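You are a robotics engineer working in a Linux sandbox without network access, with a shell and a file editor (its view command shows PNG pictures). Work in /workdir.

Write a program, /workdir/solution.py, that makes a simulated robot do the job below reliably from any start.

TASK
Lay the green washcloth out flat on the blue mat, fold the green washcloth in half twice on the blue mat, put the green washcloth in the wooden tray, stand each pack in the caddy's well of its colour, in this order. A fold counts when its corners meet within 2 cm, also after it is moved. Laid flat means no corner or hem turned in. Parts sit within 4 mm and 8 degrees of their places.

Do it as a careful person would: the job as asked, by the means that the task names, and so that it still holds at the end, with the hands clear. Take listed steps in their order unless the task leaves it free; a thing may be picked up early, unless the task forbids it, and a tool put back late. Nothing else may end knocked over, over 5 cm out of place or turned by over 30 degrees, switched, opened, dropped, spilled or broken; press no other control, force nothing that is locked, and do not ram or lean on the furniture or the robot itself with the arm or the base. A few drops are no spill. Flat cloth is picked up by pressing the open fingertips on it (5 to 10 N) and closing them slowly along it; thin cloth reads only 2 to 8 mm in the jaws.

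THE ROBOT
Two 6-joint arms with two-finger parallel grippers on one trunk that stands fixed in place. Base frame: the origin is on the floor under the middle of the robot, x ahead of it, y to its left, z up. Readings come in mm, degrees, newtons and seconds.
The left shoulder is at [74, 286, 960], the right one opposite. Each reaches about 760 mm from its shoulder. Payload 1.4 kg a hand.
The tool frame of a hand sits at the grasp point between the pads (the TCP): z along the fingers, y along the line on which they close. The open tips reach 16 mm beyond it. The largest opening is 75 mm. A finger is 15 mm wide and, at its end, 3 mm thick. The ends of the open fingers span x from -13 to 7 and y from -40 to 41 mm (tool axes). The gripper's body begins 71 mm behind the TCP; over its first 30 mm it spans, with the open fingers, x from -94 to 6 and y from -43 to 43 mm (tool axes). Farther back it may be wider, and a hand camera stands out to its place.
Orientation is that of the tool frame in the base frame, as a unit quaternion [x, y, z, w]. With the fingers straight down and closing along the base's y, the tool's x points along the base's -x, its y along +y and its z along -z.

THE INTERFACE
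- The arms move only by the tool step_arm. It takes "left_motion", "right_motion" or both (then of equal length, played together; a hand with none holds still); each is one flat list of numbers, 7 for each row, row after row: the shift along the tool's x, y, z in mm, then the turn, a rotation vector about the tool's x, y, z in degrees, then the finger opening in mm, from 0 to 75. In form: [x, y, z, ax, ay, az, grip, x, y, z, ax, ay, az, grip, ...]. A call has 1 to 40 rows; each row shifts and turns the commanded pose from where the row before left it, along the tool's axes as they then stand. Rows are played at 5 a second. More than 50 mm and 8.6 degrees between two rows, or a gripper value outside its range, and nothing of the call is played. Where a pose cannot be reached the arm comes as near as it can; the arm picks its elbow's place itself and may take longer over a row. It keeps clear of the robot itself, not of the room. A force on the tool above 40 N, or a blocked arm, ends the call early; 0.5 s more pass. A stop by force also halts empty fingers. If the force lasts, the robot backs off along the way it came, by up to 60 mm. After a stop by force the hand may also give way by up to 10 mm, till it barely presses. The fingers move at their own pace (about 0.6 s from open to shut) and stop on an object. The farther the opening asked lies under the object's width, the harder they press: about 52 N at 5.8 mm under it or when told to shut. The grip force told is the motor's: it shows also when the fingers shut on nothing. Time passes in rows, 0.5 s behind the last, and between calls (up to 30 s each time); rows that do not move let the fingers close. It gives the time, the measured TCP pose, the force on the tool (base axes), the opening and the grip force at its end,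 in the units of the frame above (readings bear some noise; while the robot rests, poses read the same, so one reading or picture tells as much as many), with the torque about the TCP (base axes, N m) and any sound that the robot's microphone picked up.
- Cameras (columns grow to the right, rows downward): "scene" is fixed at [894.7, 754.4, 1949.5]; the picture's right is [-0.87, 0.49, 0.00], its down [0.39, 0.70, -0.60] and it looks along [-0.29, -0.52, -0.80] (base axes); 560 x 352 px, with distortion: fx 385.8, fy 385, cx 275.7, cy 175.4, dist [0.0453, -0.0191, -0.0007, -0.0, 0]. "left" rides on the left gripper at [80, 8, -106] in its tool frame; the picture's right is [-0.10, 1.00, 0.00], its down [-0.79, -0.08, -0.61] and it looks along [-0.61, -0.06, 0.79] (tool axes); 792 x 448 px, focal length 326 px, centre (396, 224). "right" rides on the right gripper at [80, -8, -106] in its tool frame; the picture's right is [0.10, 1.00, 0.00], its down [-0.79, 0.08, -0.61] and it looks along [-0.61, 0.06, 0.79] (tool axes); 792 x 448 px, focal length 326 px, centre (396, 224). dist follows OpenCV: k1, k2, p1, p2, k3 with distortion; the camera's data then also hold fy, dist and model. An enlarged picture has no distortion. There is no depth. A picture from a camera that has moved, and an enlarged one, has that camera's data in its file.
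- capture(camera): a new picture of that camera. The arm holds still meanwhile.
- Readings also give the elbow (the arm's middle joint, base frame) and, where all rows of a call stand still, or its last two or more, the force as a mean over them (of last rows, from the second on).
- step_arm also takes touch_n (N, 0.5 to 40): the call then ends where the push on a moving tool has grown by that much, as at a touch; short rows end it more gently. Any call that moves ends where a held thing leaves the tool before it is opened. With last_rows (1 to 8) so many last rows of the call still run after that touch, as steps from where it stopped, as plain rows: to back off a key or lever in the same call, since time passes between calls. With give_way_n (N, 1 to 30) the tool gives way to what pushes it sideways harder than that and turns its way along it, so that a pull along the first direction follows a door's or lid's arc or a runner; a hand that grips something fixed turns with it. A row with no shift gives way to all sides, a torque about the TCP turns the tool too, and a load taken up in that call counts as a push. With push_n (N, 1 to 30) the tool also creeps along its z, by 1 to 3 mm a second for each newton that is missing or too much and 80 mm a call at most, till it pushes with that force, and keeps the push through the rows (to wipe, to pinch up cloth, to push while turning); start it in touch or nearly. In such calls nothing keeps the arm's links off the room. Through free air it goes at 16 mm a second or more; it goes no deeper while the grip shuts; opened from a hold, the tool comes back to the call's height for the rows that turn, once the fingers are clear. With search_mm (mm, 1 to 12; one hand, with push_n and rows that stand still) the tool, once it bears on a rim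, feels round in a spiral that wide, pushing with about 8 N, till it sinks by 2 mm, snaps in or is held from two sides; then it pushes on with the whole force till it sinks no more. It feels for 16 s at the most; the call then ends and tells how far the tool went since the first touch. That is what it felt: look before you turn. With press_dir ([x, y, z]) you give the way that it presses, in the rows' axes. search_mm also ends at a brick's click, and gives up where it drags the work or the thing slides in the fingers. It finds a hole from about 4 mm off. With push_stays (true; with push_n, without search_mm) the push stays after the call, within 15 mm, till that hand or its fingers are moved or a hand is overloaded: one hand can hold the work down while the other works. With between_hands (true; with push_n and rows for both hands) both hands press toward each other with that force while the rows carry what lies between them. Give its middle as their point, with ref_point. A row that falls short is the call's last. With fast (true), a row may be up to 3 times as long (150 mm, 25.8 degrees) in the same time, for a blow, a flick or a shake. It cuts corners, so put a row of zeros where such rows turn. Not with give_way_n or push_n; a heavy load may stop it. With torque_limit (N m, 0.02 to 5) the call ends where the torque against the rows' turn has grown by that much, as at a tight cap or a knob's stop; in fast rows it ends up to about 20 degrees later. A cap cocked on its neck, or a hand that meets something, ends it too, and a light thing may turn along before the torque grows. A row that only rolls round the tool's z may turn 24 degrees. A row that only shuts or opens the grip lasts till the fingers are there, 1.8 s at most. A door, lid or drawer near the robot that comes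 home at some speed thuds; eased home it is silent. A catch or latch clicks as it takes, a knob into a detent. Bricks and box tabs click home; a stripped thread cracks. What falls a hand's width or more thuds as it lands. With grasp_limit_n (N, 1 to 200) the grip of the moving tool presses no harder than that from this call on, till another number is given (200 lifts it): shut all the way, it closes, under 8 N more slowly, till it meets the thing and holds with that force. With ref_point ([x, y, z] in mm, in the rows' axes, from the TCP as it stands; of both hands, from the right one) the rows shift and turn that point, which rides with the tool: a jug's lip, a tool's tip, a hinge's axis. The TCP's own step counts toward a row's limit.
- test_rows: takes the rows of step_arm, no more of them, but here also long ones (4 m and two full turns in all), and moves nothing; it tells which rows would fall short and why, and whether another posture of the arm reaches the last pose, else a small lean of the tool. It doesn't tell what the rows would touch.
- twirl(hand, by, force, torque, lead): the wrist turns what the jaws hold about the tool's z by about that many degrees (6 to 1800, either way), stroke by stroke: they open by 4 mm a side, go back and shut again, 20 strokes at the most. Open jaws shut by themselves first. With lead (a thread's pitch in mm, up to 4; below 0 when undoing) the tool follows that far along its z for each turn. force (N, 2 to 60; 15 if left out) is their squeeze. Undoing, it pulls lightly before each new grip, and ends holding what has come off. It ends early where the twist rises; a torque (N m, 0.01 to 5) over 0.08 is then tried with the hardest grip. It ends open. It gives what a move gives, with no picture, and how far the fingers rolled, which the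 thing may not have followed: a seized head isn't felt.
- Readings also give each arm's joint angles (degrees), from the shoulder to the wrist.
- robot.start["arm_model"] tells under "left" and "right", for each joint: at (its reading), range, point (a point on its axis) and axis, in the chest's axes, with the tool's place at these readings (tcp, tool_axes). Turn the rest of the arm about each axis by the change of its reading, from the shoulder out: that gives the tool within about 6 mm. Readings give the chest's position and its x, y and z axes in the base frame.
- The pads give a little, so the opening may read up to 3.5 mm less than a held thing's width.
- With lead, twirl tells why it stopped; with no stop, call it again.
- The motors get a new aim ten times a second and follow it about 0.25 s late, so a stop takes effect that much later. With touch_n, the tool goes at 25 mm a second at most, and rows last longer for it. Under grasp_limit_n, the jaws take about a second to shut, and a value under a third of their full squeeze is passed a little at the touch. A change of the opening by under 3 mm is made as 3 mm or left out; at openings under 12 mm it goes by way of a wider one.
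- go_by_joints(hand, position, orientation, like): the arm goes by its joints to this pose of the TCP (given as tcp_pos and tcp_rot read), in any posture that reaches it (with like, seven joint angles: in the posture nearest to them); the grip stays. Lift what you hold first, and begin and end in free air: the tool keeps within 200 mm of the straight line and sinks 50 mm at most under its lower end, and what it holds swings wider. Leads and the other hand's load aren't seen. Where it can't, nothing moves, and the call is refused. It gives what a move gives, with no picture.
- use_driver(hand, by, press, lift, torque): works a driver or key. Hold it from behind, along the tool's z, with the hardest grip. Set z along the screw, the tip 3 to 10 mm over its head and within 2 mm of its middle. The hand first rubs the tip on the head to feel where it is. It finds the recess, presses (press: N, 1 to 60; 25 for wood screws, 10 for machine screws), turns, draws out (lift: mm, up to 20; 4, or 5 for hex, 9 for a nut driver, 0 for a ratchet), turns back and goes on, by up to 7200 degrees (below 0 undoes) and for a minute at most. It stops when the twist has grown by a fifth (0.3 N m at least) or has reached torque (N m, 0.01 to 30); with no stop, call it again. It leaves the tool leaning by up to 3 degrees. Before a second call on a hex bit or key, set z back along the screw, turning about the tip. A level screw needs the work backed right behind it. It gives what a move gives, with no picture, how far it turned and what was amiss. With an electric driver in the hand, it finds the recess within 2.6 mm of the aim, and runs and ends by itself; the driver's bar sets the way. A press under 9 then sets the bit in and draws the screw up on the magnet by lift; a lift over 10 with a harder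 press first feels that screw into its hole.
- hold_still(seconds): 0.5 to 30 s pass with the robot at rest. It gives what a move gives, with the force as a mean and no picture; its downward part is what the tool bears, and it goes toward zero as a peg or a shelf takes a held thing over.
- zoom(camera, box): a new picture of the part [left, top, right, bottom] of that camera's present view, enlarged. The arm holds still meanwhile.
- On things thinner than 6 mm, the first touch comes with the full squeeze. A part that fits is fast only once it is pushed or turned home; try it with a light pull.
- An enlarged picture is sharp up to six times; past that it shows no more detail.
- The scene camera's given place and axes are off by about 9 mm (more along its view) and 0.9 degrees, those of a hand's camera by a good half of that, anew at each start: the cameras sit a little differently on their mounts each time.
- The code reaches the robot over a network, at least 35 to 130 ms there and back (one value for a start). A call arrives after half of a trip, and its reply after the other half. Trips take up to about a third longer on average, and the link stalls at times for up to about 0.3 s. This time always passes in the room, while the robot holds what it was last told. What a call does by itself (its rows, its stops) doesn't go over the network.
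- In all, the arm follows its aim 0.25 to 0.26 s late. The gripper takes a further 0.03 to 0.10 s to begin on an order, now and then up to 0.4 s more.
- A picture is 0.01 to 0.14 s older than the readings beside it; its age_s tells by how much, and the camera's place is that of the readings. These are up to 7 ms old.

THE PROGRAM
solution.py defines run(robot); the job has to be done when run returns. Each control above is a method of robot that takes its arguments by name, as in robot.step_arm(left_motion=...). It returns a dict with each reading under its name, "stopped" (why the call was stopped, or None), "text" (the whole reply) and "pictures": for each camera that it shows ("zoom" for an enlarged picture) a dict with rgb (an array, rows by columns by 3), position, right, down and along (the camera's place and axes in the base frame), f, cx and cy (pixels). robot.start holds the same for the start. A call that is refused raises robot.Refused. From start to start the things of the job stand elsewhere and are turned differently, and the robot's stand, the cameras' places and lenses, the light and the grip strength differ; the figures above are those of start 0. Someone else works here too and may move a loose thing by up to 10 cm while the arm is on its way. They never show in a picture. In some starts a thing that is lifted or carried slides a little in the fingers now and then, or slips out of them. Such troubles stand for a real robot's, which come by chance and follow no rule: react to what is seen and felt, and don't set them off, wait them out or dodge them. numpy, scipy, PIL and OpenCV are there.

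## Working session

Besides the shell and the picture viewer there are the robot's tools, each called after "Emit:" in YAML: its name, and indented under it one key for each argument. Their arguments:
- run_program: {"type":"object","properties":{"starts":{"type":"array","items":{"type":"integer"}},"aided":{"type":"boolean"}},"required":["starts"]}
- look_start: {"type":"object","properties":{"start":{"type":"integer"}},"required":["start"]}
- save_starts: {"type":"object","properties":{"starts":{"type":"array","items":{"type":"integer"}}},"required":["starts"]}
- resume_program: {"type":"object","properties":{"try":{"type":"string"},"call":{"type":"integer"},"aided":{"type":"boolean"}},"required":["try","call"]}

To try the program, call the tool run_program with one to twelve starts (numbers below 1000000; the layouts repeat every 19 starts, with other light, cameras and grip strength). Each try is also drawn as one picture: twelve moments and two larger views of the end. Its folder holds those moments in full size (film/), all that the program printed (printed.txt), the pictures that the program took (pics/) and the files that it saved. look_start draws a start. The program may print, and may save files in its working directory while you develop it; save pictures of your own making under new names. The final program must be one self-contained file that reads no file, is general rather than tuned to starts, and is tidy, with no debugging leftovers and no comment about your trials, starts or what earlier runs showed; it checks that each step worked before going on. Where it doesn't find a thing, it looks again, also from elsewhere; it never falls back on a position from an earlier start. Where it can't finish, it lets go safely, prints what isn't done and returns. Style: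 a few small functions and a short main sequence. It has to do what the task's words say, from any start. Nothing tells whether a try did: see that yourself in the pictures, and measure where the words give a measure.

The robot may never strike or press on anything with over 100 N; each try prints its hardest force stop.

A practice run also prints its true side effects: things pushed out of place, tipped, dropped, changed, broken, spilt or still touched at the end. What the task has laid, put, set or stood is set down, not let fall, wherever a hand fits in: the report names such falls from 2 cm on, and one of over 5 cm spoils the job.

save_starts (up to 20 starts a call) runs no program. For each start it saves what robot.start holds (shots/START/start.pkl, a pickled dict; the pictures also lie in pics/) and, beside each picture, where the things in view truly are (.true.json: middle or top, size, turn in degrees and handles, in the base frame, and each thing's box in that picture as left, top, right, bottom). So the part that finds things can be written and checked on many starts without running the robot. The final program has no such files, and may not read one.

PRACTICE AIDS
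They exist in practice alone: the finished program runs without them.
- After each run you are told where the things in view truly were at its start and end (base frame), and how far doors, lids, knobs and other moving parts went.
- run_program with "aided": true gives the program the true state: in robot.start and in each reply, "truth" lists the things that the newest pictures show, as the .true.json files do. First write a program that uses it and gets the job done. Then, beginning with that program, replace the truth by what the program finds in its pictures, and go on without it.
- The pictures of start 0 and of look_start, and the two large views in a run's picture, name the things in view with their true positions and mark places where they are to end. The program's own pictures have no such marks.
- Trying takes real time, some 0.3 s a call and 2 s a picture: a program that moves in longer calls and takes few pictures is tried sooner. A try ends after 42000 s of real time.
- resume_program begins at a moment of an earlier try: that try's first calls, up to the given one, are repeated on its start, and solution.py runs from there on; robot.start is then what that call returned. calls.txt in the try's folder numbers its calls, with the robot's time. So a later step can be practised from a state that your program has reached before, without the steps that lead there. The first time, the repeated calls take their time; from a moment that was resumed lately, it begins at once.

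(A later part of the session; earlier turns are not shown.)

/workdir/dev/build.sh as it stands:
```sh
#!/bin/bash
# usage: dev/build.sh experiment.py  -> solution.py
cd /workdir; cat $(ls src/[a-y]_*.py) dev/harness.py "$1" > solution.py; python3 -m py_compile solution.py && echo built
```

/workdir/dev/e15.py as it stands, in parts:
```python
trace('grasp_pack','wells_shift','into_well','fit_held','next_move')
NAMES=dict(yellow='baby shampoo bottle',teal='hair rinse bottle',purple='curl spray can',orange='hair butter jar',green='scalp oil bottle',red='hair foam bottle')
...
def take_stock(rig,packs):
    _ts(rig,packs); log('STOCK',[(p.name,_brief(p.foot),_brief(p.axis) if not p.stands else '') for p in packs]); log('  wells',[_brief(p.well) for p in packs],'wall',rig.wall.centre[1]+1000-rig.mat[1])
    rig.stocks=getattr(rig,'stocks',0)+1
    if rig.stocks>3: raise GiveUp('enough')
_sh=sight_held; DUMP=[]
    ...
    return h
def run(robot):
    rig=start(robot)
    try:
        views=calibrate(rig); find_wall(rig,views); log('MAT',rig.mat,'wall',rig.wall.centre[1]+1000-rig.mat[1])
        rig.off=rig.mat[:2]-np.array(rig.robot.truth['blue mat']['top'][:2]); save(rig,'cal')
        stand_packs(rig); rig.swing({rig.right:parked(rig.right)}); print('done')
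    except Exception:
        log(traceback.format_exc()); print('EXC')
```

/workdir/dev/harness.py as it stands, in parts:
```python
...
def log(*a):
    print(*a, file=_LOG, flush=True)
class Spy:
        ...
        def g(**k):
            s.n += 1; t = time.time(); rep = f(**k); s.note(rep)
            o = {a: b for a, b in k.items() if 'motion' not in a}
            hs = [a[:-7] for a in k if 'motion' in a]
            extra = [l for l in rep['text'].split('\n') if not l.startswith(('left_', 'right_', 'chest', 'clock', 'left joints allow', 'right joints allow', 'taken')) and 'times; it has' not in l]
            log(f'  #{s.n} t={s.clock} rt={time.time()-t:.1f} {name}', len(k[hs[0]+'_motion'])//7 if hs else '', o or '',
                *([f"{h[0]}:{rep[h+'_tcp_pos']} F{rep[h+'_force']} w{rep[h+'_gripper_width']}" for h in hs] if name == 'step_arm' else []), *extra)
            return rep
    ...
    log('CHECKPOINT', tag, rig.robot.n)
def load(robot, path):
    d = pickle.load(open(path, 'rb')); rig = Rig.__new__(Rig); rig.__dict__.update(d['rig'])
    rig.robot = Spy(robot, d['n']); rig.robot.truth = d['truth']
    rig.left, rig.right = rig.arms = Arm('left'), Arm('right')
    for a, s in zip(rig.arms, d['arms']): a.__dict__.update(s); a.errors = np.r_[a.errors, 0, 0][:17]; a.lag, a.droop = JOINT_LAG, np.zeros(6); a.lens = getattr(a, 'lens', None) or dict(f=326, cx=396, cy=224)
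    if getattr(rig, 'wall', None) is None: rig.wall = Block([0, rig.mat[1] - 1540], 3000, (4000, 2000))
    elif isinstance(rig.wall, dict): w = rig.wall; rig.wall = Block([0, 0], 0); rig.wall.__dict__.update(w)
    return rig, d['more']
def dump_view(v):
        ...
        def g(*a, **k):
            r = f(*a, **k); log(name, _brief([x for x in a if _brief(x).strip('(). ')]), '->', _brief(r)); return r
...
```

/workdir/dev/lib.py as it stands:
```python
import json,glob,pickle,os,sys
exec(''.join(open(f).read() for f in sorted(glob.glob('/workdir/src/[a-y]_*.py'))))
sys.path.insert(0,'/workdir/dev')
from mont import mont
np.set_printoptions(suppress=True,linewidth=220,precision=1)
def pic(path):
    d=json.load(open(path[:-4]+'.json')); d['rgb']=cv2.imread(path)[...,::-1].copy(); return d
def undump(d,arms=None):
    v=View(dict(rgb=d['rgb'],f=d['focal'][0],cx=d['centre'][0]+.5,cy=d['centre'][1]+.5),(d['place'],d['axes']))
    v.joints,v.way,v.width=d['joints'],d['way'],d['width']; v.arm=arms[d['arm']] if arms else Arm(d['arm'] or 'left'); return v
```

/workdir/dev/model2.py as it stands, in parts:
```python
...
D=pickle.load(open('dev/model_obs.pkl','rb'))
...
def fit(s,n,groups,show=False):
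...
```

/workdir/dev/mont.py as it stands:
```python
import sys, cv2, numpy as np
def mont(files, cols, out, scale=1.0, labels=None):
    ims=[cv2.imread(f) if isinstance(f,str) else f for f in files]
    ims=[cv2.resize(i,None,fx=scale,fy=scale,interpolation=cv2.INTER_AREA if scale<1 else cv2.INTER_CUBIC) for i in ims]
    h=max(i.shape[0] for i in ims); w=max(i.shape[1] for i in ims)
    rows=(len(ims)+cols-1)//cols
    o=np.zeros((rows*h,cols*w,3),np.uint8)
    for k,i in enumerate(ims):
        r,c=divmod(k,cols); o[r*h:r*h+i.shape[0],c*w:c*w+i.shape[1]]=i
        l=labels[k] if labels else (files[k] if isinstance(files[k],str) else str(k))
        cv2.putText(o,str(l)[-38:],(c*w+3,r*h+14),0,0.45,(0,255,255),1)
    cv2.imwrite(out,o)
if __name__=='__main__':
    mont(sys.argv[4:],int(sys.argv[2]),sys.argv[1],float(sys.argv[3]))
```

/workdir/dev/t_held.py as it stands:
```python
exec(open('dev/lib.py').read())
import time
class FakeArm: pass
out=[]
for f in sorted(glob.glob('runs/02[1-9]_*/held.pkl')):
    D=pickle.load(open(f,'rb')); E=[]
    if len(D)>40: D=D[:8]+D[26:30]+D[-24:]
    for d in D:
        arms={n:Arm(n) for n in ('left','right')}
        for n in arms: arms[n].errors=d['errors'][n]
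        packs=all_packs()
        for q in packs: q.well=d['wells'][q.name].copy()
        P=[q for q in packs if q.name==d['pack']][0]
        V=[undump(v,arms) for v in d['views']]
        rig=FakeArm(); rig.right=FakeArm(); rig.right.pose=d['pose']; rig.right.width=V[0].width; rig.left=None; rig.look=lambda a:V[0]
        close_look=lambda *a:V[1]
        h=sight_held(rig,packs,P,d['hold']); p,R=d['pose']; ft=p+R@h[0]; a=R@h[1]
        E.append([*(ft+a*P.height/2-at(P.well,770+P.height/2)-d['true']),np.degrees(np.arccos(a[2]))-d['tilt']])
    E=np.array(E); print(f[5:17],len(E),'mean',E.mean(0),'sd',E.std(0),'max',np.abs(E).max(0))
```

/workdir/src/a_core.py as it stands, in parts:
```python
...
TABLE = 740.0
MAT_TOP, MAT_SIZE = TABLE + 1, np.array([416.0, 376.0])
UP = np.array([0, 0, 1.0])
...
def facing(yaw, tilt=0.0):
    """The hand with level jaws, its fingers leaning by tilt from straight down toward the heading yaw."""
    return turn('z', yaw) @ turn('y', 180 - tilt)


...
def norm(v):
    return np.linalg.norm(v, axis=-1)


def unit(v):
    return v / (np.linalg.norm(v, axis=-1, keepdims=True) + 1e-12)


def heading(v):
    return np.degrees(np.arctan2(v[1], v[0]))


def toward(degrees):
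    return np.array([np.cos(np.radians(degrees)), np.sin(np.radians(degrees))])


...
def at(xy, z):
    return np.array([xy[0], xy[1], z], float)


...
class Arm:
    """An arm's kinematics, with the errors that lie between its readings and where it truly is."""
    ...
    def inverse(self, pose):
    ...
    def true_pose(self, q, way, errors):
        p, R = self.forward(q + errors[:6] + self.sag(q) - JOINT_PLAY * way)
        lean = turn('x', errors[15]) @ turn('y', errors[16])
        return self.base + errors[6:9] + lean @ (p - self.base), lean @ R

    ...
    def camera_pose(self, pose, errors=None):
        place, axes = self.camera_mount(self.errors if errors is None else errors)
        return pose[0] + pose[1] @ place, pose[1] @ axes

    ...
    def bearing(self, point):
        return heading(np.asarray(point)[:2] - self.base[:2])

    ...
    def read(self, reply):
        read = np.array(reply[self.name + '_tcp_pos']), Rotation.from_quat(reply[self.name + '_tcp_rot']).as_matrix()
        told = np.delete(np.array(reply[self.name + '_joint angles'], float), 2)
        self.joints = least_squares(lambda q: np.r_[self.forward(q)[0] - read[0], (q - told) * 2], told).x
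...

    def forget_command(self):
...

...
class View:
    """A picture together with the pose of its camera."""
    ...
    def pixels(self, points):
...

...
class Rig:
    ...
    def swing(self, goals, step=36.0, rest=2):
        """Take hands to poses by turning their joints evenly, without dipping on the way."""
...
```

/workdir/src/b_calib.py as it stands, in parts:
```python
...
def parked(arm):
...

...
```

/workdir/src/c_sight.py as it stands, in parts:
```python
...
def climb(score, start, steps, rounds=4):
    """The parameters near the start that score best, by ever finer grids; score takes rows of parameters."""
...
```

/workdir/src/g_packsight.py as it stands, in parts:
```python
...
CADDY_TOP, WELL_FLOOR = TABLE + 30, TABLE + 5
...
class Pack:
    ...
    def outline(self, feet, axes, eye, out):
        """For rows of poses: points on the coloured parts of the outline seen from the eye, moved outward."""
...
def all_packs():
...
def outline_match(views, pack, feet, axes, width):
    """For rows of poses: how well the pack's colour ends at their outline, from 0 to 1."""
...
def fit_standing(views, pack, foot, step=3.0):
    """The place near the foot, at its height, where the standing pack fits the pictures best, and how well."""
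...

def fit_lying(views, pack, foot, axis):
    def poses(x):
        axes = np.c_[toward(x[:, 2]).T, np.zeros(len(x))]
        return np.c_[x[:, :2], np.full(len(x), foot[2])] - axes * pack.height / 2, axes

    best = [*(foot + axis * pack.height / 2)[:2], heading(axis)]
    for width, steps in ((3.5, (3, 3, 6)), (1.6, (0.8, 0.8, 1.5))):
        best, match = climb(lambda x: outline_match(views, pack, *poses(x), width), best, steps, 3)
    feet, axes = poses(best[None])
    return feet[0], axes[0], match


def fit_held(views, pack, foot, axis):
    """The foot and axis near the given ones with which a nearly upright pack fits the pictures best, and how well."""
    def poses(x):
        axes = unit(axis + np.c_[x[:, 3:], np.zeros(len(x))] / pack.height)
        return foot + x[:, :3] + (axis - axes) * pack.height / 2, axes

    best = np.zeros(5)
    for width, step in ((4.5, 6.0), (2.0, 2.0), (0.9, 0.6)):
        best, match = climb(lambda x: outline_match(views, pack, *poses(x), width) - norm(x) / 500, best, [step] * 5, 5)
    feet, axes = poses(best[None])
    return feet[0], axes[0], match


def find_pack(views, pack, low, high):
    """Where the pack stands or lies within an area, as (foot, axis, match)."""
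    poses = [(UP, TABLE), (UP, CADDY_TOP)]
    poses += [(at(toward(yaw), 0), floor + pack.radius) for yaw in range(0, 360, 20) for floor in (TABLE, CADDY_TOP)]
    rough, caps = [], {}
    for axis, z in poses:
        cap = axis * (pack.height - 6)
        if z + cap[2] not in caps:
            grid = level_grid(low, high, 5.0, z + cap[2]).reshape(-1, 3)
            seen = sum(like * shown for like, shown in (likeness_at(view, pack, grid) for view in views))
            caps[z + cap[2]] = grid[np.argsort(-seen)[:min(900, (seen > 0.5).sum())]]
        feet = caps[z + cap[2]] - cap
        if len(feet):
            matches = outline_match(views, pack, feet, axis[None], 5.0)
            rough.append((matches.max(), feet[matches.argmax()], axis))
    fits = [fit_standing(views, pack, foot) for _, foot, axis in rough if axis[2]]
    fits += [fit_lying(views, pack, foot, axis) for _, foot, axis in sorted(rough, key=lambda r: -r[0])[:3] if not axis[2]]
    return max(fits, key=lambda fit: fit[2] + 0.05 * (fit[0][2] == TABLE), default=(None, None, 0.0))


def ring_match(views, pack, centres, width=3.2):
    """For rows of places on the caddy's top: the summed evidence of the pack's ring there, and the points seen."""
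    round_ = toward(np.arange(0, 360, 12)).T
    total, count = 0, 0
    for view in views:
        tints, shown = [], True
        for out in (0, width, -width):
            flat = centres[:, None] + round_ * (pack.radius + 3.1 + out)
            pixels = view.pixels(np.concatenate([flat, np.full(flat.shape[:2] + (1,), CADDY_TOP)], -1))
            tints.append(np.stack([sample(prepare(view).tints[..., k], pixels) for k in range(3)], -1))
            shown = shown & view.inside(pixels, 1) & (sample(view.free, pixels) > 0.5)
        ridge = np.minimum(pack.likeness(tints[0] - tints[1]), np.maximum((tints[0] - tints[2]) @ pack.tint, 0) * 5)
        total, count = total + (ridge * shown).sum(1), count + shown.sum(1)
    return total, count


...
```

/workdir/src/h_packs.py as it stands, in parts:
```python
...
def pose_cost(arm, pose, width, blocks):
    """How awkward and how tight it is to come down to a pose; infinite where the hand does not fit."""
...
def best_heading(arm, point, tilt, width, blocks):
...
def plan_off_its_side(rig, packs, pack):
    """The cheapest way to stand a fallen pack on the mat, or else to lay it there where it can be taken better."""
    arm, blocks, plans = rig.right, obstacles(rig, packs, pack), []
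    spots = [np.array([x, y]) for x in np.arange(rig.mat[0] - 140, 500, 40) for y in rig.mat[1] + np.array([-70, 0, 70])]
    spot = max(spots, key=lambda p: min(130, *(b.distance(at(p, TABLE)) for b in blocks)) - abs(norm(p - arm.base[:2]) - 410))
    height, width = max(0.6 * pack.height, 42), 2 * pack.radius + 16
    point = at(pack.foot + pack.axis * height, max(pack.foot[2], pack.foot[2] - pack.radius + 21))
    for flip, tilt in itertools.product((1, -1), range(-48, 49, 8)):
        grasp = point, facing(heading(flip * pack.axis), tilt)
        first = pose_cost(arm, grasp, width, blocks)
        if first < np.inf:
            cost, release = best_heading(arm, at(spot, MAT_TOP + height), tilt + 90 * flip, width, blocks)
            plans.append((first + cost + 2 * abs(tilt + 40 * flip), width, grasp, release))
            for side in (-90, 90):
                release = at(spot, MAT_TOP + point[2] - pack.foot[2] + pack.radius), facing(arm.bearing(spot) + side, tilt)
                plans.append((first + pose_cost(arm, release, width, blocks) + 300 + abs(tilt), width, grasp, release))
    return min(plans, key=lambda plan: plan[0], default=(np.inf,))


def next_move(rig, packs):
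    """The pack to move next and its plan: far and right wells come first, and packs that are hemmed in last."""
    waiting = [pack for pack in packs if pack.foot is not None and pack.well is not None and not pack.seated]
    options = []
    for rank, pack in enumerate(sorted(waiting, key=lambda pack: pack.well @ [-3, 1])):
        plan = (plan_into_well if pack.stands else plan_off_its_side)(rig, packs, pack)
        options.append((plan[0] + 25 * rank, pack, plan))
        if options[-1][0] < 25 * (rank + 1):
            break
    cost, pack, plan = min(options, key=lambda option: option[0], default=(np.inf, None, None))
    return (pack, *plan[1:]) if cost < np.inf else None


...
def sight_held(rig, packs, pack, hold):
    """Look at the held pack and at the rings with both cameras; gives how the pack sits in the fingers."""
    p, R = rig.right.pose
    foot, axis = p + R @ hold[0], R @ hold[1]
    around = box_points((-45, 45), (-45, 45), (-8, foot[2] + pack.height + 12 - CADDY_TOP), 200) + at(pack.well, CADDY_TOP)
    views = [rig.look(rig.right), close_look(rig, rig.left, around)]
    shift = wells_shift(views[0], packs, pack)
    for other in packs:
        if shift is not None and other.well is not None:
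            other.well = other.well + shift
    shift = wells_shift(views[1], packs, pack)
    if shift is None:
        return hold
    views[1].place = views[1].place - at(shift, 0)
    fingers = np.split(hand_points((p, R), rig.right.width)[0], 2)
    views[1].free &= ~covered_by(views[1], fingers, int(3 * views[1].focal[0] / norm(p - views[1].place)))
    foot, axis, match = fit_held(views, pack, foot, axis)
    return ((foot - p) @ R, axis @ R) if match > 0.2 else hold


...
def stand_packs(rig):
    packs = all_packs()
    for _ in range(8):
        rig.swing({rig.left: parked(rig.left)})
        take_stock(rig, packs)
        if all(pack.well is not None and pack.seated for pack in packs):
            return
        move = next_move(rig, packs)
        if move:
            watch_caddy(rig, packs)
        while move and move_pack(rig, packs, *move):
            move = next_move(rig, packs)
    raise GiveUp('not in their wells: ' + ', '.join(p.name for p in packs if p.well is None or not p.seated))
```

```bash
cd /workdir && cat > /tmp/t.py <<'E'
src=open('dev/t_held.py').read().replace("runs/02[1-9]_*","runs/022_start12").replace("        E.append(","        print(d['pack'],(ft-at(P.well,770)).round(1),a.round(2).tolist(),d['true'],d['tilt'],ft+a*P.height/2-at(P.well,770+P.height/2)-d['true'])\n        if len(E) in (0,1,2): show(V,P,packs,ft,a)\n        E.append(")
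ims=[]
def show(V,P,packs,foot,axis):
    for v in V:
        im=v.rgb[...,::-1].copy(); im[~v.free]=im[~v.free]*0.5+100
        for q in v.pixels(P.outline(foot[None],axis[None],v.place,0)[0]): cv2.circle(im,tuple(int(x) for x in q),2,(0,0,255),-1)
        for q in packs:
            ring=np.c_[q.well+toward(np.arange(0,360,20)).T*(q.radius+3.1),np.full(18,770)]
            for x in v.pixels(ring): cv2.circle(im,tuple(int(y) for y in x),1,(0,0,0),-1)
        ims.append(cv2.resize(im,(792,448))[:,150:650])
exec(src)
cv2.imwrite('/tmp/o.png',np.vstack([np.hstack(ims[0::2]),np.hstack(ims[1::2])]))
E
python3 /tmp/t.py | head -16
```

```text
purple [ 3.5  0.  23.2] [-0.04, -0.0, 1.0] [ 4.   0.  24.5] 0 [-2.4 -0.2 -1.3]
purple [-5.8 -1.   5. ] [0.09, 0.02, 1.0] [1.  0.  4.5] 7 [-2.2 -0.1  0.3]
purple [5.1 0.  1. ] [0.05, 0.02, 1.0] [11.   1.   1.5] 5 [-3.4  0.1 -0.5]
purple [11.1 -2.7  6.2] [-0.02, 0.02, 1.0] [14.  -2.   5.5] 3 [-3.8  0.5  0.7]
purple [11.4 -2.1  7.6] [0.01, 0.02, 1.0] [15.  -2.   7.5] 3 [-2.9  0.7  0.1]
purple [6.1 0.1 1.4] [0.02, -0.01, 1.0] [11.  -1.   0.5] 4 [-4.   0.5  0.9]
purple [ 4.4 -2.1  1. ] [-0.01, 0.06, 1.0] [9.  0.  1.5] 5 [-5.1  1.1 -0.6]
purple [ 7.9 -1.9  8.9] [-0.04, 0.02, 1.0] [11.  -2.   9.5] 3 [-5.3  1.3 -0.7]
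purple [-1.1 -1.6  7.7] [0.02, 0.02, 1.0] [ 3.  -1.   7.5] 5 [-2.8  0.5  0.2]
purple [-7.4  0.1 -2. ] [0.1, -0.0, 1.0] [ 0.   0.  -1.5] 7 [-2.3 -0.1 -0.8]
purple [ 7.9 -3.   6.4] [0.02, 0.03, 1.0] [13.  -3.   5.5] 4 [-4.3  1.6  0.9]
purple [ 6.4 -0.1  5. ] [0.0, 0.05, 1.0] [12.   1.   5.5] 5 [-5.4  1.5 -0.6]
purple [ 7.  -3.5  6.9] [0.0, 0.02, 1.0] [11.  -3.   7.5] 3 [-3.9  0.8 -0.6]
purple [16.8 -2.1  1.1] [-0.17, 0.04, 0.98] [18.   0.   1.5] 3 [-10.1  -0.   -1.2]
purple [14.2 -3.3  3.4] [-0.02, 0.03, 1.0] [17.  -3.   4.5] 2 [-3.7  1.2 -1.2]
purple [10.2 -1.8  3.7] [-0.02, 0.06, 1.0] [14.   0.   4.5] 4 [-4.9  1.3 -0.9]
```

View /tmp/o.png

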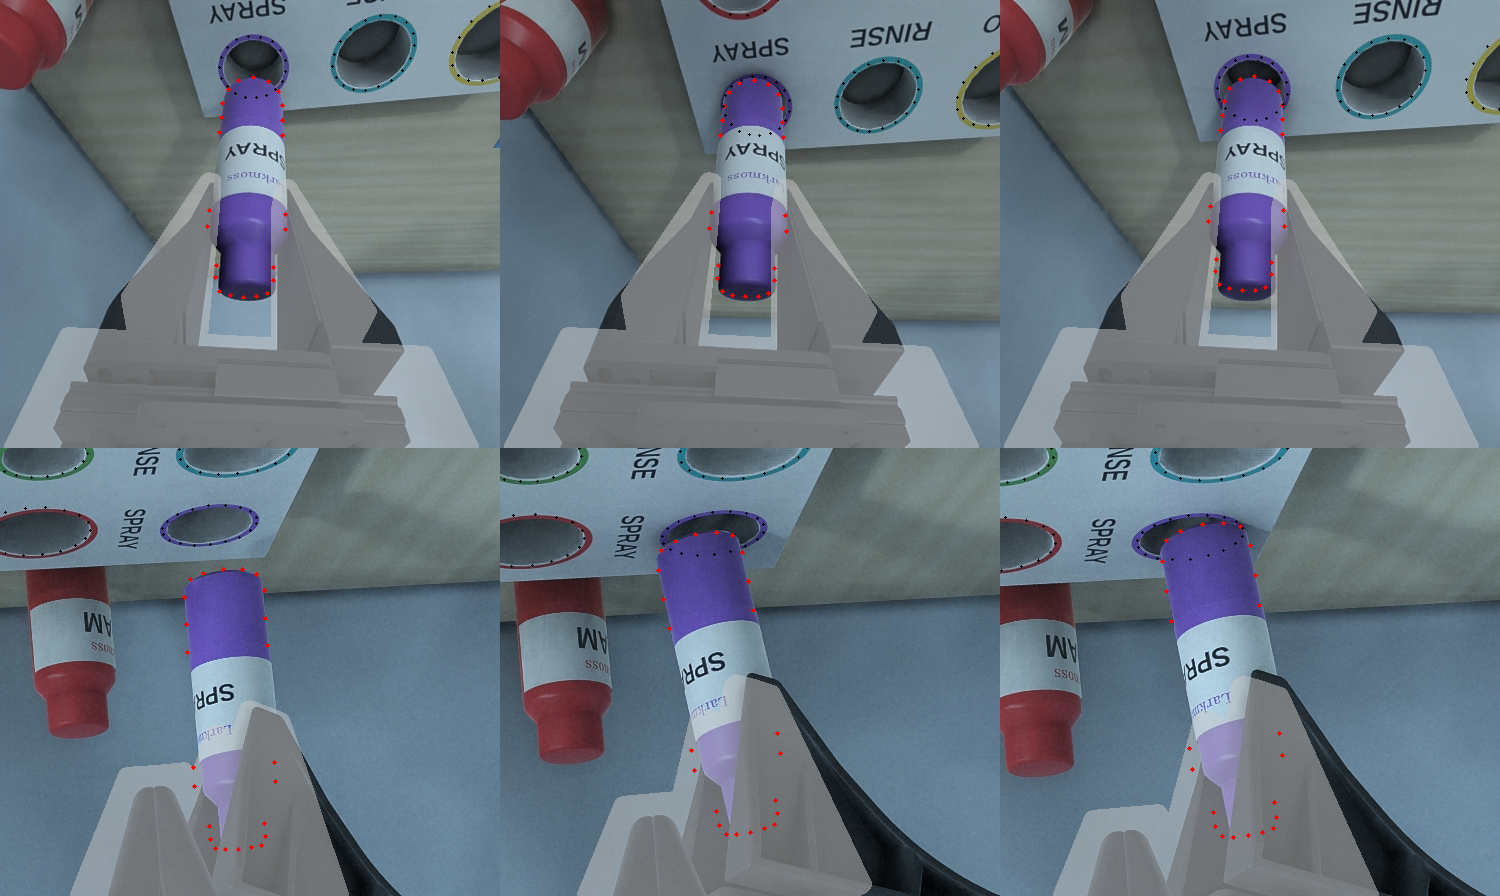

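```bash
cd /workdir && cat dev/model2.py | cut -c1-240; ls runs/*/ck_cal.pkl | wc -l
```

```text
exec(open('dev/lib.py').read())
D=pickle.load(open('dev/model_obs.pkl','rb'))
G=dict(gain=np.full(6,.02),play=np.full(6,.3),sag=np.full(5,.006),links=np.full(7,3.),tilt=np.full(2,.5),lens=np.array([.01,.005,.005]),axis=np.full(6,.5))
MID=np.array([10,35,70,70,90,0.])
def pose(a,q,way,e,g):
    q0=q; z=np.zeros
    pts,(p,R)=a.links(q); com=p+R@[-35,0,-90]; out=at(toward(-a.side*q[0]),0)
    sw=R@turn('z',a.side*q[5])[:,0]*-a.side; ro=R[:,2]*-a.side
    tq=lambda o,ax:np.cross(com-o,-UP)@ax
    k=g.get('sag',z(5)); lat=np.cross(UP,out)
    q=q+e[:6]+a.sag(q)-(JOINT_PLAY+g.get('play',0))*way+g.get('gain',0)*(q-MID)+np.r_[0,k[0]*.5*tq(pts[0],lat),k[1]*tq(pts[1],lat),k[2]*tq(pts[2],lat),k[3]*tq(pts[3],sw),k[4]*tq(pts[3],ro)]
    l=g.get('links',z(7)); t=g.get('tilt',z(2)); ax=g.get('axis',z(6))
    R=rotmat([t[0],t[1],0])@turn('z',-a.side*q[0]); P=a.base+R[:,0]*20
    for k,(ang,link) in enumerate(zip(q[1:4],(UP*(UPPER_ARM+l[0]),FOREARM+[l[1],0,l[2]],UP*(WRIST+l[3])))):
        R=R@rotmat([ax[2*k],0,ax[2*k+1]])@turn('y',ang); P=P+R@link
    R=R@turn('x',-a.side*(q[4]-90))@turn('z',-a.side*q[5])
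    return P+R@(HAND+l[4:7])+e[6:9],R
def fit(s,n,groups,show=False):
    d=D[s]; a=Arm(n); corners=mat_corners(np.r_[d['mat'],0]); sp=np.concatenate([ERROR_SPREAD]+[G[k] for k in groups])
    def res(x,parts=False):
        e=x[:15]; g={}; i=15
        for k in groups: g[k]=x[i:i+len(G[k])]; i+=len(G[k])
        W=x[i:].reshape(6,2)+d['wells']; out=[]; L=g.get('lens',np.zeros(3)); fix=lambda r:r*[1+L[0],1+L[0],1]+[L[1],L[2],0]
        for o in d['obs'][n]:
            cam=a.camera_pose(pose(a,o['q'],o['way'],e,g),e); r=[]
            r+=[edge_gaps(fix(ends),cam,corners)[:,side]/.0018 for side,ends in o['edges']]
            for P,ray in o['pts']: l=(P-cam[0])@cam[1]; r.append((l/l[2]-fix(ray))[:2]/.003)
            for k,ray in o['rings']: l=(at(W[k],CADDY_TOP)-cam[0])@cam[1]; r.append((l/l[2]-fix(ray))[:2]/.0025)
            out.append(np.concatenate(r))
        place,axes=a.camera_mount(e); f=[]
        for width,rays in d['fingers'][n]:
            tips=(np.array([TIP_CORNER*[1,s,1]+[0,s*width/2,0] for s in (-1,1)])-place)@axes; f.append((tips/tips[:,2:]-fix(rays))[:,:2].ravel()/.0015)
        if parts: return out,g
        return np.concatenate(out+f+[x[:i]/sp,x[i:]/5])
    x0=np.r_[d['err'][n],np.zeros(len(sp)-15+12)]
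    F=least_squares(res,x0,loss='soft_l1',x_scale=np.r_[sp,np.ones(12)],max_nfev=12); o,g=res(F.x,True)
    if show:
        with np.printoptions(precision=3): print(s,n,F.x[:6].round(1),g)
    return F.cost
if __name__=='__main__':
  for groups in ([],['gain'],['play'],['sag'],['links'],['tilt'],['lens'],['axis']):
    print(groups,np.round([fit(s,'right',groups) for s in D]),flush=True)
16
```

```bash
cd /workdir && python3 - <<'E'
s=open('dev/model2.py').read()
s=s.replace("G=dict(","G=dict(flop=np.array([1.0]),flop5=np.array([1.0,1.0]),").replace("    l=g.get('links'","    q=q+np.r_[0,0,0,g.get('flop',[0])[0]*np.tanh((tq(pts[2],lat)-L0)/LW),0,0]+np.r_[0,0,0,0,g.get('flop5',[0,0])*np.tanh(np.array([tq(pts[3],sw),tq(pts[3],ro)])/3)]\n    l=g.get('links'")
s=s[:s.index("if __name__")]+'''
for s in D: D[s]['err']={n:np.r_[D[s]['err'][n]][:15] for n in D[s]['err']}
ERROR_SPREAD=ERROR_SPREAD[:15]
_cm=Arm.camera_mount
L0=0;LW=4
print(np.round([fit(s,'right',['tilt']) for s in D]))
for L0 in (-20,-10,0,10,20,30,45): print(L0,np.round([fit(s,'right',['tilt','flop']) for s in D]),flush=True)
print('f5',np.round([fit(s,'right',['tilt','flop5']) for s in D]),flush=True)
'''
open('/tmp/m3.py','w').write(s)
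E
time python3 /tmp/m3.py
```

```text
[ 77.  73. 234.  96.  89.  64.]
-20 [ 77.  91. 230.  96.  67.  63.]
-10 [ 77.  82. 225.  96.  67.  63.]
0 [ 76.  83. 230.  96.  72.  64.]
10 [131. 106. 233. 127.  94.  60.]
20 [ 82.  80. 233.  96. 100.  61.]
30 [ 75.  78. 236.  95. 101.  62.]
45 [ 67.  79. 231.  93.  94.  59.]
f5 [113.  79. 228.  86.  75.  61.]
real	1m28.383s
user	1m28.527s
sys	0m0.044s
```

```bash
cd /workdir && python3 - <<'E'
p='src/g_packsight.py'; s=open(p).read()
old=s[s.index("def fit_lying"):s.index("def find_pack")]
new='''def fit_lying(views, pack, foot, axis):
    """Shift and turn a fallen pack on the level till it fits the pictures best."""
    middle = foot + axis * pack.height / 2

    def poses(x):
        axes = np.c_[toward(x[:, 2]).T * norm(axis[:2]), np.full(len(x), axis[2])]
        return np.c_[x[:, :2], np.full(len(x), middle[2])] - axes * pack.height / 2, axes

    best = [*middle[:2], heading(axis)]
    for width, steps in ((3.5, (3, 3, 6)), (1.6, (0.8, 0.8, 1.5))):
        best, match = climb(lambda x: outline_match(views, pack, *poses(x), width), best, steps, 3)
    feet, axes = poses(best[None])
    return feet[0], axes[0], match


def fit_free(views, pack, foot, axis, stages=((4.5, 6.0), (2.0, 2.0), (0.9, 0.6))):
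    """The foot and axis near the given ones with which a pack fits pictures from several sides best, and how well."""
    across = np.linalg.svd(axis[None])[2][1:]

    def poses(x):
        axes = unit(axis + x[:, 3:] @ across / pack.height)
        return foot + x[:, :3] + (axis - axes) * pack.height / 2, axes

    best = np.zeros(5)
    for width, step in stages:
        best, match = climb(lambda x: outline_match(views, pack, *poses(x), width) - norm(x) / 500, best, [step] * 5, 5)
    feet, axes = poses(best[None])
    return feet[0], axes[0], match


'''
s=s.replace(old,new)
old=s[s.index("    poses = [(UP, TABLE)"):s.index("    rough, caps")]
new='''    poses = [(UP, TABLE), (UP, CADDY_TOP)]
    for yaw in range(0, 360, 20):
        poses += [(at(toward(yaw), 0), floor + pack.radius) for floor in (TABLE, CADDY_TOP)]
        poses += [(at(toward(yaw) * np.sqrt(1 - rise ** 2), rise), TABLE + 0.85 * pack.radius + max(0, -rise) * pack.height)
                  for rise in (-0.45, 0.45, 0.75)]
'''
s=s.replace(old,new)
old=s[s.index("    fits = [fit_standing(views, pack, foot) for"):s.index("def ring_match")]
new='''    fits = [fit_standing(views, pack, foot) for _, foot, axis in rough if axis[2] == 1]
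    for _, foot, axis in sorted(rough, key=lambda r: -r[0])[:3]:
        if axis[2] == 0:
            fits.append(fit_lying(views, pack, foot, axis))
        elif axis[2] < 1:
            fits.append(fit_free(views, pack, foot, axis, ((4.5, 6.0), (3.0, 5.0), (1.6, 1.5))))
    return max(fits, key=lambda fit: fit[2] + 0.05 * (fit[0][2] == TABLE) + 0.05 * (fit[1][2] in (0, 1)), default=(None, None, 0.0))


'''
s=s.replace(old,new); open(p,'w').write(s)
p='src/h_packs.py'; s=open(p).read()
s=s.replace("""    foot, axis, match = fit_held(views, pack, foot, axis)
    return ((foot - p) @ R, axis @ R) if match > 0.2 else hold
""","""    foot, seen_axis, match = fit_free(views, pack, foot, axis)
    return ((foot - p) @ R, seen_axis @ R if norm(seen_axis - axis) > 0.08 else hold[1]) if match > 0.2 else hold
""")
old=s[s.index("    height, width = max(0.6"):s.index("def next_move")]
new='''    width, rise = 2 * pack.radius + 16, np.degrees(np.arcsin(pack.axis[2]))
    for part, flip, tilt in itertools.product((0.6, 0.8, 0.35), (1, -1), range(-48, 49, 8)):
        point = pack.foot + pack.axis * part * pack.height + UP * max(0, 21 - pack.radius)
        grasp = point, facing(heading(flip * pack.axis), tilt)
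        first = pose_cost(arm, grasp, width, blocks) + 100 * abs(part - 0.6)
        if first < np.inf:
            height = (point - pack.foot) @ pack.axis
            cost, release = best_heading(arm, at(spot, MAT_TOP + height), tilt + (90 - rise) * flip, width, blocks)
            plans.append((first + cost + 2 * max(0, abs(tilt + (90 - rise) * flip) - 40), width, grasp, release))
            for side in (-90, 90):
                release = at(spot, MAT_TOP + max(21, pack.radius)), facing(arm.bearing(spot) + side, tilt - rise * flip)
                plans.append((first + pose_cost(arm, release, width, blocks) + 300 + abs(tilt), width, grasp, release))
    return min(plans, key=lambda plan: plan[0], default=(np.inf,))


'''
s=s.replace(old,new).replace("    for _ in range(8):\n        rig.swing({rig.left","    for _ in range(16):\n        rig.swing({rig.left")
open(p,'w').write(s)
p='dev/harness.py'; s=open(p).read()
s=s.replace("def load(robot, path):","def load(robot, path, fresh=None):").replace("    return rig, d['more']","""    if fresh:
        rig.robot.n = fresh
        for a in rig.arms: a.read(robot.start); a.forget_command(); a.stopped = True; a.grip = 0.0 if a.width < 15 else min(75.0, a.width)
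    return rig, d['more']""")
open(p,'w').write(s)
s=open('dev/e15.py').read().replace("'fit_held',","").replace("rig.stocks>3","rig.stocks>8").replace("'wells_shift',","")
open('dev/e15.py','w').write(s)
s=s[:s.index("def run")]+'''def run(robot):
    rig,_=load(robot,'/workdir/runs/022_start9/ck_cal.pkl',193)
    try:
        stand_packs(rig); rig.swing({rig.right:parked(rig.right)}); print('done')
    except Exception:
        log(traceback.format_exc()); print('EXC')
'''
open('dev/e16.py','w').write(s)
E
dev/build.sh dev/e16.py; sed -n 190,196p runs/022_start9/calls.txt | cut -c1-150
```

```text
built
190 269.3 s step_arm
191 271.0 s step_arm
192 272.8 s step_arm
193 273.9 s step_arm
194 278.1 s step_arm
195 278.9 s go_by_joints
196 282.3 s step_arm
```

Emit:
resume_program:
  try: "runs/022_start9"
  call: 193
  aided: true

```text
start 9: the program ran to its end; ended at 895 s after 235 calls; force stops 0; side effects: none; picture: runs/023_start9/film.png
truly, at the start (base frame, mm): green washcloth middle [489.0, 192.0, 754.0], its own corners [[566.0, 170.0, 747.0], [550.0, 104.0, 743.0], [408.0, 71.0, 743.0], [411.0, 319.0, 744.0]], 52% lying open; blue mat top [578.0, -150.0, 741.0], turned -90.0 degrees; towel basket top [755.0, 177.0, 745.0], turned -114.0 degrees; baby shampoo bottle middle [409.0, -637.0, 795.0], turned 147.0 degrees; hair rinse bottle middle [527.0, -533.0, 790.0], turned -137.0 degrees; curl spray can middle [450.0, -504.0, 792.0], turned -86.0 degrees; hair butter jar middle [479.0, -626.0, 767.0], turned -103.0 degrees; scalp oil bottle middle [505.0, -476.0, 775.0], turned 17.0 degrees; hair foam bottle middle [430.0, -416.0, 782.0], turned 100.0 degrees
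truly, at the end (base frame, mm): green washcloth middle [489.0, 192.0, 754.0], its own corners [[566.0, 170.0, 747.0], [550.0, 104.0, 743.0], [408.0, 71.0, 743.0], [411.0, 319.0, 744.0]], 52% lying open; blue mat top [578.0, -150.0, 741.0], turned -90.0 degrees; towel basket top [755.0, 177.0, 745.0], turned -114.0 degrees; baby shampoo bottle middle [678.0, -397.0, 800.0], turned -148.0 degrees; hair rinse bottle middle [677.0, -459.0, 795.0], turned -125.0 degrees; curl spray can middle [677.0, -523.0, 797.0], turned -93.0 degrees; hair butter jar middle [449.0, -136.0, 768.0], turned -1.0 degrees; scalp oil bottle middle [480.0, -218.0, 776.0], turned -16.0 degrees; hair foam bottle middle [610.0, -524.0, 787.0], turned 96.0 degrees; white hair wash caddy middle [638.0, -460.0, 755.0], turned -90.0 degrees; yellow toddler t-shirt middle [597.0, 491.0, 760.0], its own corners (two of the hem, then the upper outer ends) [[552.0, 513.0, 741.0], [584.0, 509.0, 742.0], [535.0, 522.0, 743.0], [627.0, 438.0, 741.0]], the middle of its top edge [604.0, 561.0, 742.0], 28% lying open
EXC
```

```bash
cd /workdir && grep -v '^  #' runs/023_start9/log.txt | grep -v '^  wells\|^CHECK' | sed 's/((yellow teal purple orange green red))*//; s/STOCK.*(.orange/STOCK orange/' | cut -c1-190 | head -40; grep 'left the tool\|short' runs/023_start9/log.txt | cut -c1-200
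```

```text
STOCK orange', '[474.9, -625.9, 740.0]', ''), ('green', '[508.3, -473.1, 753.4]', '[0.88, 0.06, 0.46]'), ('red', '[602.6, -521.7, 745.0]', '')]
next_move  -> (orange 63.00 ([474.9, -625.9, 788.0] R(-53,56)) ([601.9, -395.6, 793.0] R(-10,56)))
grasp_pack (orange 63.00 ([474.9, -625.9, 788.0] R(-53,56))) -> ([38.1, 0.0, 26.5] [-0.83, -0.0, -0.56])
HELD orange foot-well [-2.6 -1.7 24.4] mid-well [-2.5 -1.7 24.4] TRUE mid [-2.5 -2.  25.5] tilt 0.2 0 caddy [638.0, -460.0] -90.0
HELD orange foot-well [-3.2  0.9  2.2] mid-well [-3.   0.9  2.2] TRUE mid [-2.5  0.   3.5] tilt 0.4 0 caddy [638.0, -460.0] -90.0
HELD orange foot-well [0.9 1.8 5.6] mid-well [ 1.7 -0.5  5.4] TRUE mid [0.5 0.  6.5] tilt 5.0 0 caddy [638.0, -460.0] -90.0
HELD orange foot-well [-3.8  0.9  4.6] mid-well [-3.6  0.9  4.6] TRUE mid [-3.5  1.   5.5] tilt 0.5 5 caddy [638.0, -460.0] -90.0
into_well  orange ([38.1, 0.0, 26.5] [-0.83, -0.0, -0.56]) R(-10,56)) -> True
next_move  -> (green 42.00 ([530.0, -471.6, 772.7] R(4,16)) ([465.7, -218.7, 762.0] R(-79,12)))
grasp_pack (green 42.00 ([530.0, -471.6, 772.7] R(4,16))) -> ([28.7, -0.0, 13.8] [-0.98, 0.0, -0.2])
STOCK orange', '[625.6, -413.9, 759.6]', '[-0.53, 0.46, 0.71]'), ('green', '[468.6, -240.7, 754.0]', '[-0.22, -0.67, 0.71]'), ('red', '[603.0, -521.1, 745.0]', '')]
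next_move  -> (green 42.00 ([459.4, -268.8, 791.9] R(72,40)) ([465.7, -218.7, 788.7] R(11,5)))
grasp_pack (green 42.00 ([459.4, -268.8, 791.9] R(72,40))) -> None
STOCK orange', '[603.3, -394.4, 745.0]', ''), ('green', '[469.0, -241.6, 753.2]', '[-0.23, -0.66, 0.72]'), ('red', '[603.2, -521.4, 745.0]', '')]
next_move  -> (green 42.00 ([459.2, -269.3, 791.3] R(71,40)) ([465.7, -218.7, 788.7] R(11,4)))
grasp_pack (green 42.00 ([459.2, -269.3, 791.3] R(71,40))) -> None
STOCK orange', '[625.4, -413.0, 758.5]', '[-0.52, 0.45, 0.73]'), ('green', '[462.2, -254.8, 753.0]', '[-0.01, 1.0, 0.0]'), ('red', '[603.5, -521.7, 745.0]', '')]
next_move  -> (green 42.00 ([461.6, -198.8, 761.0] R(-269,32)) ([465.7, -218.7, 797.0] R(11,58)))
grasp_pack (green 42.00 ([461.6, -198.8, 761.0] R(-269,32))) -> None
STOCK orange', '[604.2, -394.3, 745.0]', ''), ('green', '[468.8, -243.9, 753.4]', '[-0.21, -0.71, 0.67]'), ('red', '[604.2, -521.9, 745.0]', '')]
next_move  -> (green 42.00 ([460.0, -273.9, 789.4] R(74,40)) ([465.7, -218.7, 788.3] R(11,8)))
grasp_pack (green 42.00 ([460.0, -273.9, 789.4] R(74,40))) -> None
STOCK orange', '[604.3, -394.6, 745.0]', ''), ('green', '[469.7, -240.2, 752.5]', '[-0.22, -0.67, 0.71]'), ('red', '[603.8, -521.6, 745.0]', '')]
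next_move  -> (green 42.00 ([460.5, -268.5, 790.1] R(72,40)) ([465.7, -218.7, 788.6] R(11,5)))
grasp_pack (green 42.00 ([460.5, -268.5, 790.1] R(72,40))) -> None
STOCK orange', '[603.3, -394.5, 745.0]', ''), ('green', '[461.8, -254.0, 753.0]', '[-0.0, 1.0, 0.0]'), ('red', '[603.2, -521.2, 745.0]', '')]
next_move  -> (green 42.00 ([461.5, -198.0, 761.0] R(-270,32)) ([465.7, -218.7, 797.0] R(11,58)))
grasp_pack (green 42.00 ([461.5, -198.0, 761.0] R(-270,32))) -> ([42.4, -0.0, 34.4] [-0.84, 0.0, -0.54])
STOCK orange', '[625.3, -414.0, 759.8]', '[-0.54, 0.46, 0.71]'), ('green', '[473.6, -208.3, 793.0]', '[0.36, 0.79, -0.5]'), ('red', '[602.5, -521.6, 745.0]', '')]
next_move  -> (orange 61.00 ([601.7, -393.7, 790.9] R(-41,48)) ([425.7, -78.7, 785.0] R(31,3)))
grasp_pack (orange 61.00 ([601.7, -393.7, 790.9] R(-41,48))) -> ([0.9, 0.0, 44.3] [-0.05, 0.0, -1.0])
STOCK orange', '[454.9, -93.5, 758.2]', '[-0.34, -0.8, 0.5]'), ('green', '[485.0, -168.6, 748.8]', '[-0.11, -0.64, 0.76]'), ('red', '[603.3, -521.3, 745.0]', '')]
Traceback (most recent call last):
  File "solution.py", line 1388, in run
    stand_packs(rig); rig.swing({rig.right:parked(rig.right)}); print('done')
    ~~~~~~~~~~~^^^^^
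  File "solution.py", line 1281, in stand_packs
    take_stock(rig, packs)
    ~~~~~~~~~~^^^^^^^^^^^^
  File "solution.py", line 1373, in take_stock
  #319 t=634.5 rt=1.3 step_arm 9  r:[466.6, -214.1, 903.0] F[-1.7, -1.1, -0.5] w41.9 right hand out of reach, approached as far as the arm can: row 8 (row 8: the arm would meet the other arm; short by
```

```bash
cd /workdir && ls runs/023_start9/pics | grep png | tr '\n' ' ' | cut -c1-900; cat runs/023_start9/pics/$(ls runs/023_start9/pics | grep json | sed -n 5p) | tr -d ' \n' | cut -c1-500; echo; grep -n 'capture\|STOCK' runs/023_start9/log.txt | cut -c1-28 | tr '\n' ' ' | cut -c1-1500
```

```text
231_right.png 234_right.png 236_right.png 238_right.png 241_right.png 243_right.png 246_right.png 248_right.png 251_right.png 253_right.png 257_right.png 260_right.png 270_right.png 271_zoom.png 275_right.png 276_zoom.png 280_right.png 281_zoom.png 285_right.png 286_zoom.png 294_right.png 297_right.png 309_right.png 311_right.png 313_right.png 315_right.png 319_right.png 322_right.png 330_right.png 333_right.png 335_right.png 337_right.png 340_right.png 344_right.png 353_right.png 355_right.png 357_right.png 359_right.png 363_right.png 366_right.png 374_right.png 376_right.png 378_right.png 381_right.png 384_right.png 387_right.png 397_right.png 399_right.png 401_right.png 403_right.png 406_right.png 410_right.png 418_right.png 420_right.png 422_right.png 424_right.png 428_right.png 431_right.png 446_right.png 449_right.png 451_right.png 453_right.png 456_right.png 459_right.png 473_righ
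{"position":[283.4,-581.9,1085.8],"right":[-0.9014,0.4319,-0.0289],"down":[0.2556,0.5849,0.7699],"along":[0.3494,0.6866,-0.6376],"f":326.2,"cx":396.0,"cy":224.0,"age_s":0.031}

5:  #198 t=283.1 rt=0.8 capt 7:  #200 t=288.7 rt=0.6 capt 9:  #202 t=291.0 rt=0.5 capt 11:  #204 t=295.1 rt=0.4 cap 13:  #206 t=310.0 rt=0.6 cap 15:  #208 t=316.2 rt=0.4 cap 17:  #210 t=337.4 rt=0.5 cap 19:  #212 t=343.3 rt=0.5 cap 21:  #214 t=374.3 rt=0.6 cap 23:  #216 t=379.4 rt=0.4 cap 24:STOCK [('yellow', '[668.1 29:  #219 t=416.6 rt=0.5 cap 32:  #222 t=422.1 rt=0.5 cap 42:  #231 t=436.7 rt=0.6 cap 48:  #236 t=441.6 rt=0.5 cap 54:  #241 t=445.9 rt=0.5 cap 60:  #246 t=450.2 rt=0.5 cap 71:  #254 t=463.1 rt=0.5 cap 74:  #257 t=467.7 rt=0.4 cap 86:  #268 t=491.9 rt=0.4 cap 88:  #270 t=497.5 rt=0.5 cap 90:  #272 t=499.6 rt=0.4 cap 92:  #274 t=503.7 rt=0.4 cap 93:STOCK [('yellow', '[670.7 98:  #277 t=525.9 rt=0.4 cap 101:  #280 t=530.5 rt=0.5 ca 110:  #288 t=546.6 rt=0.4 ca 112:  #290 t=552.4 rt=0.5 ca 114:  #292 t=554.6 rt=0.5 ca 116:  #294 t=558.7 rt=0.4 ca 117:STOCK [('yellow', '[669. 122:  #297 t=577.8 rt=0.4 ca 125:  #300 t=582.5 rt=0.6 ca 135:  #309 t=600.5 rt=0.4 ca 137:  #311 t=606.2 rt=0.4 ca 139:  #313 t=608.5 rt=0.4 ca 141:  #315 t=612.6 rt=0.4 ca 142:STOCK [('yellow', '[670. 147:  #318 t=632.3 rt=0.6 ca 150:  #321 t=635.3 rt=0.5 ca 159:  #329 t=650.4 rt=0.5 ca 161:  #331 t=656.0 rt=0.4 ca 163:  #333 t=658.3 rt=0.5 ca 165:  #335 t=662.4 rt=0.5 ca 166:STOCK [('yellow', '[671. 171:  #338 t=681.8 rt=0.5 ca 174:  #341 t=686.6 rt=0.4 ca 184:  #350 t=704.4 rt=0.5 ca 186:  #352 t=710.0 rt=0.4 ca 188:  #354 t=712.3 rt=0.4 ca 190:  #356 t=716.3 rt=0.4 ca 191:STOCK [('yellow',
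```

```bash
cd /workdir
cat >> dev/lib.py <<'E'
def arms_of(ck):
    d=pickle.load(open(ck,'rb')); A={}
    for s in d['arms']: a=Arm(s['name']); a.errors=np.r_[s['errors'],0,0][:17]; a.lens=s.get('lens'); A[a.name]=a
    return A,d
def run_view(path,arm,width=0):
    """a View with the calibrated pose, from a picture saved by a run"""
    d=pic(path); v=View(d); R=v.axes@arm.mount[1].T; U,_,W=np.linalg.svd(R); R=U@W
    q=arm.inverse((v.place-R@arm.mount[0],R)); v.place,v.axes=arm.camera_pose(arm.true_pose(q,0,arm.errors)); v.arm,v.joints,v.way,v.width=arm,q,np.zeros(6),width
    return v
E
cat > /tmp/t.py <<'E'
exec(open('dev/lib.py').read())
A,d=arms_of('runs/022_start9/ck_cal.pkl'); P={p.name:p for p in all_packs()}
V=[run_view(f'runs/023_start9/pics/{n}_right.png',A['right']) for n in (309,311,313,315)]
ims=[v.rgb[...,::-1].copy() for v in V]
for name,cands in (('orange',[((603.3,-394.4,745),(0,0,1)),((625.6,-413.9,759.6),(-.53,.46,.71))]),('green',[((462,-254.5,753),(0,1,0)),((468.6,-240.7,754),(-.22,-.67,.71))])):
    for (f,a),c in zip(cands,((0,255,0),(0,0,255))):
        f,a=np.array(f,float),unit(np.array(a,float))
        print(name,a,[outline_match([v],P[name],f[None],a[None],1.6)[0].round(2) for v in V],outline_match(V,P[name],f[None],a[None],1.6)[0].round(2))
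        for v,im in zip(V,ims):
            for q in v.pixels(P[name].outline(f[None],a[None],v.place,0)[0]): cv2.circle(im,tuple(int(x) for x in q),1,c,-1)
cv2.imwrite('/tmp/o.png',np.vstack([np.hstack(ims[:2]),np.hstack(ims[2:])]))
E
python3 /tmp/t.py
```

```text
orange [0. 0. 1.] [np.float64(0.09), np.float64(0.07), np.float64(0.36), np.float64(0.29)] 0.27
orange [-0.5  0.5  0.7] [np.float64(0.42), np.float64(0.01), np.float64(0.3), np.float64(0.47)] 0.4
green [0. 1. 0.] [np.float64(0.0), np.float64(0.24), np.float64(0.33), np.float64(0.0)] 0.32
green [-0.2 -0.7  0.7] [np.float64(0.0), np.float64(0.12), np.float64(0.5), np.float64(0.0)] 0.34
```

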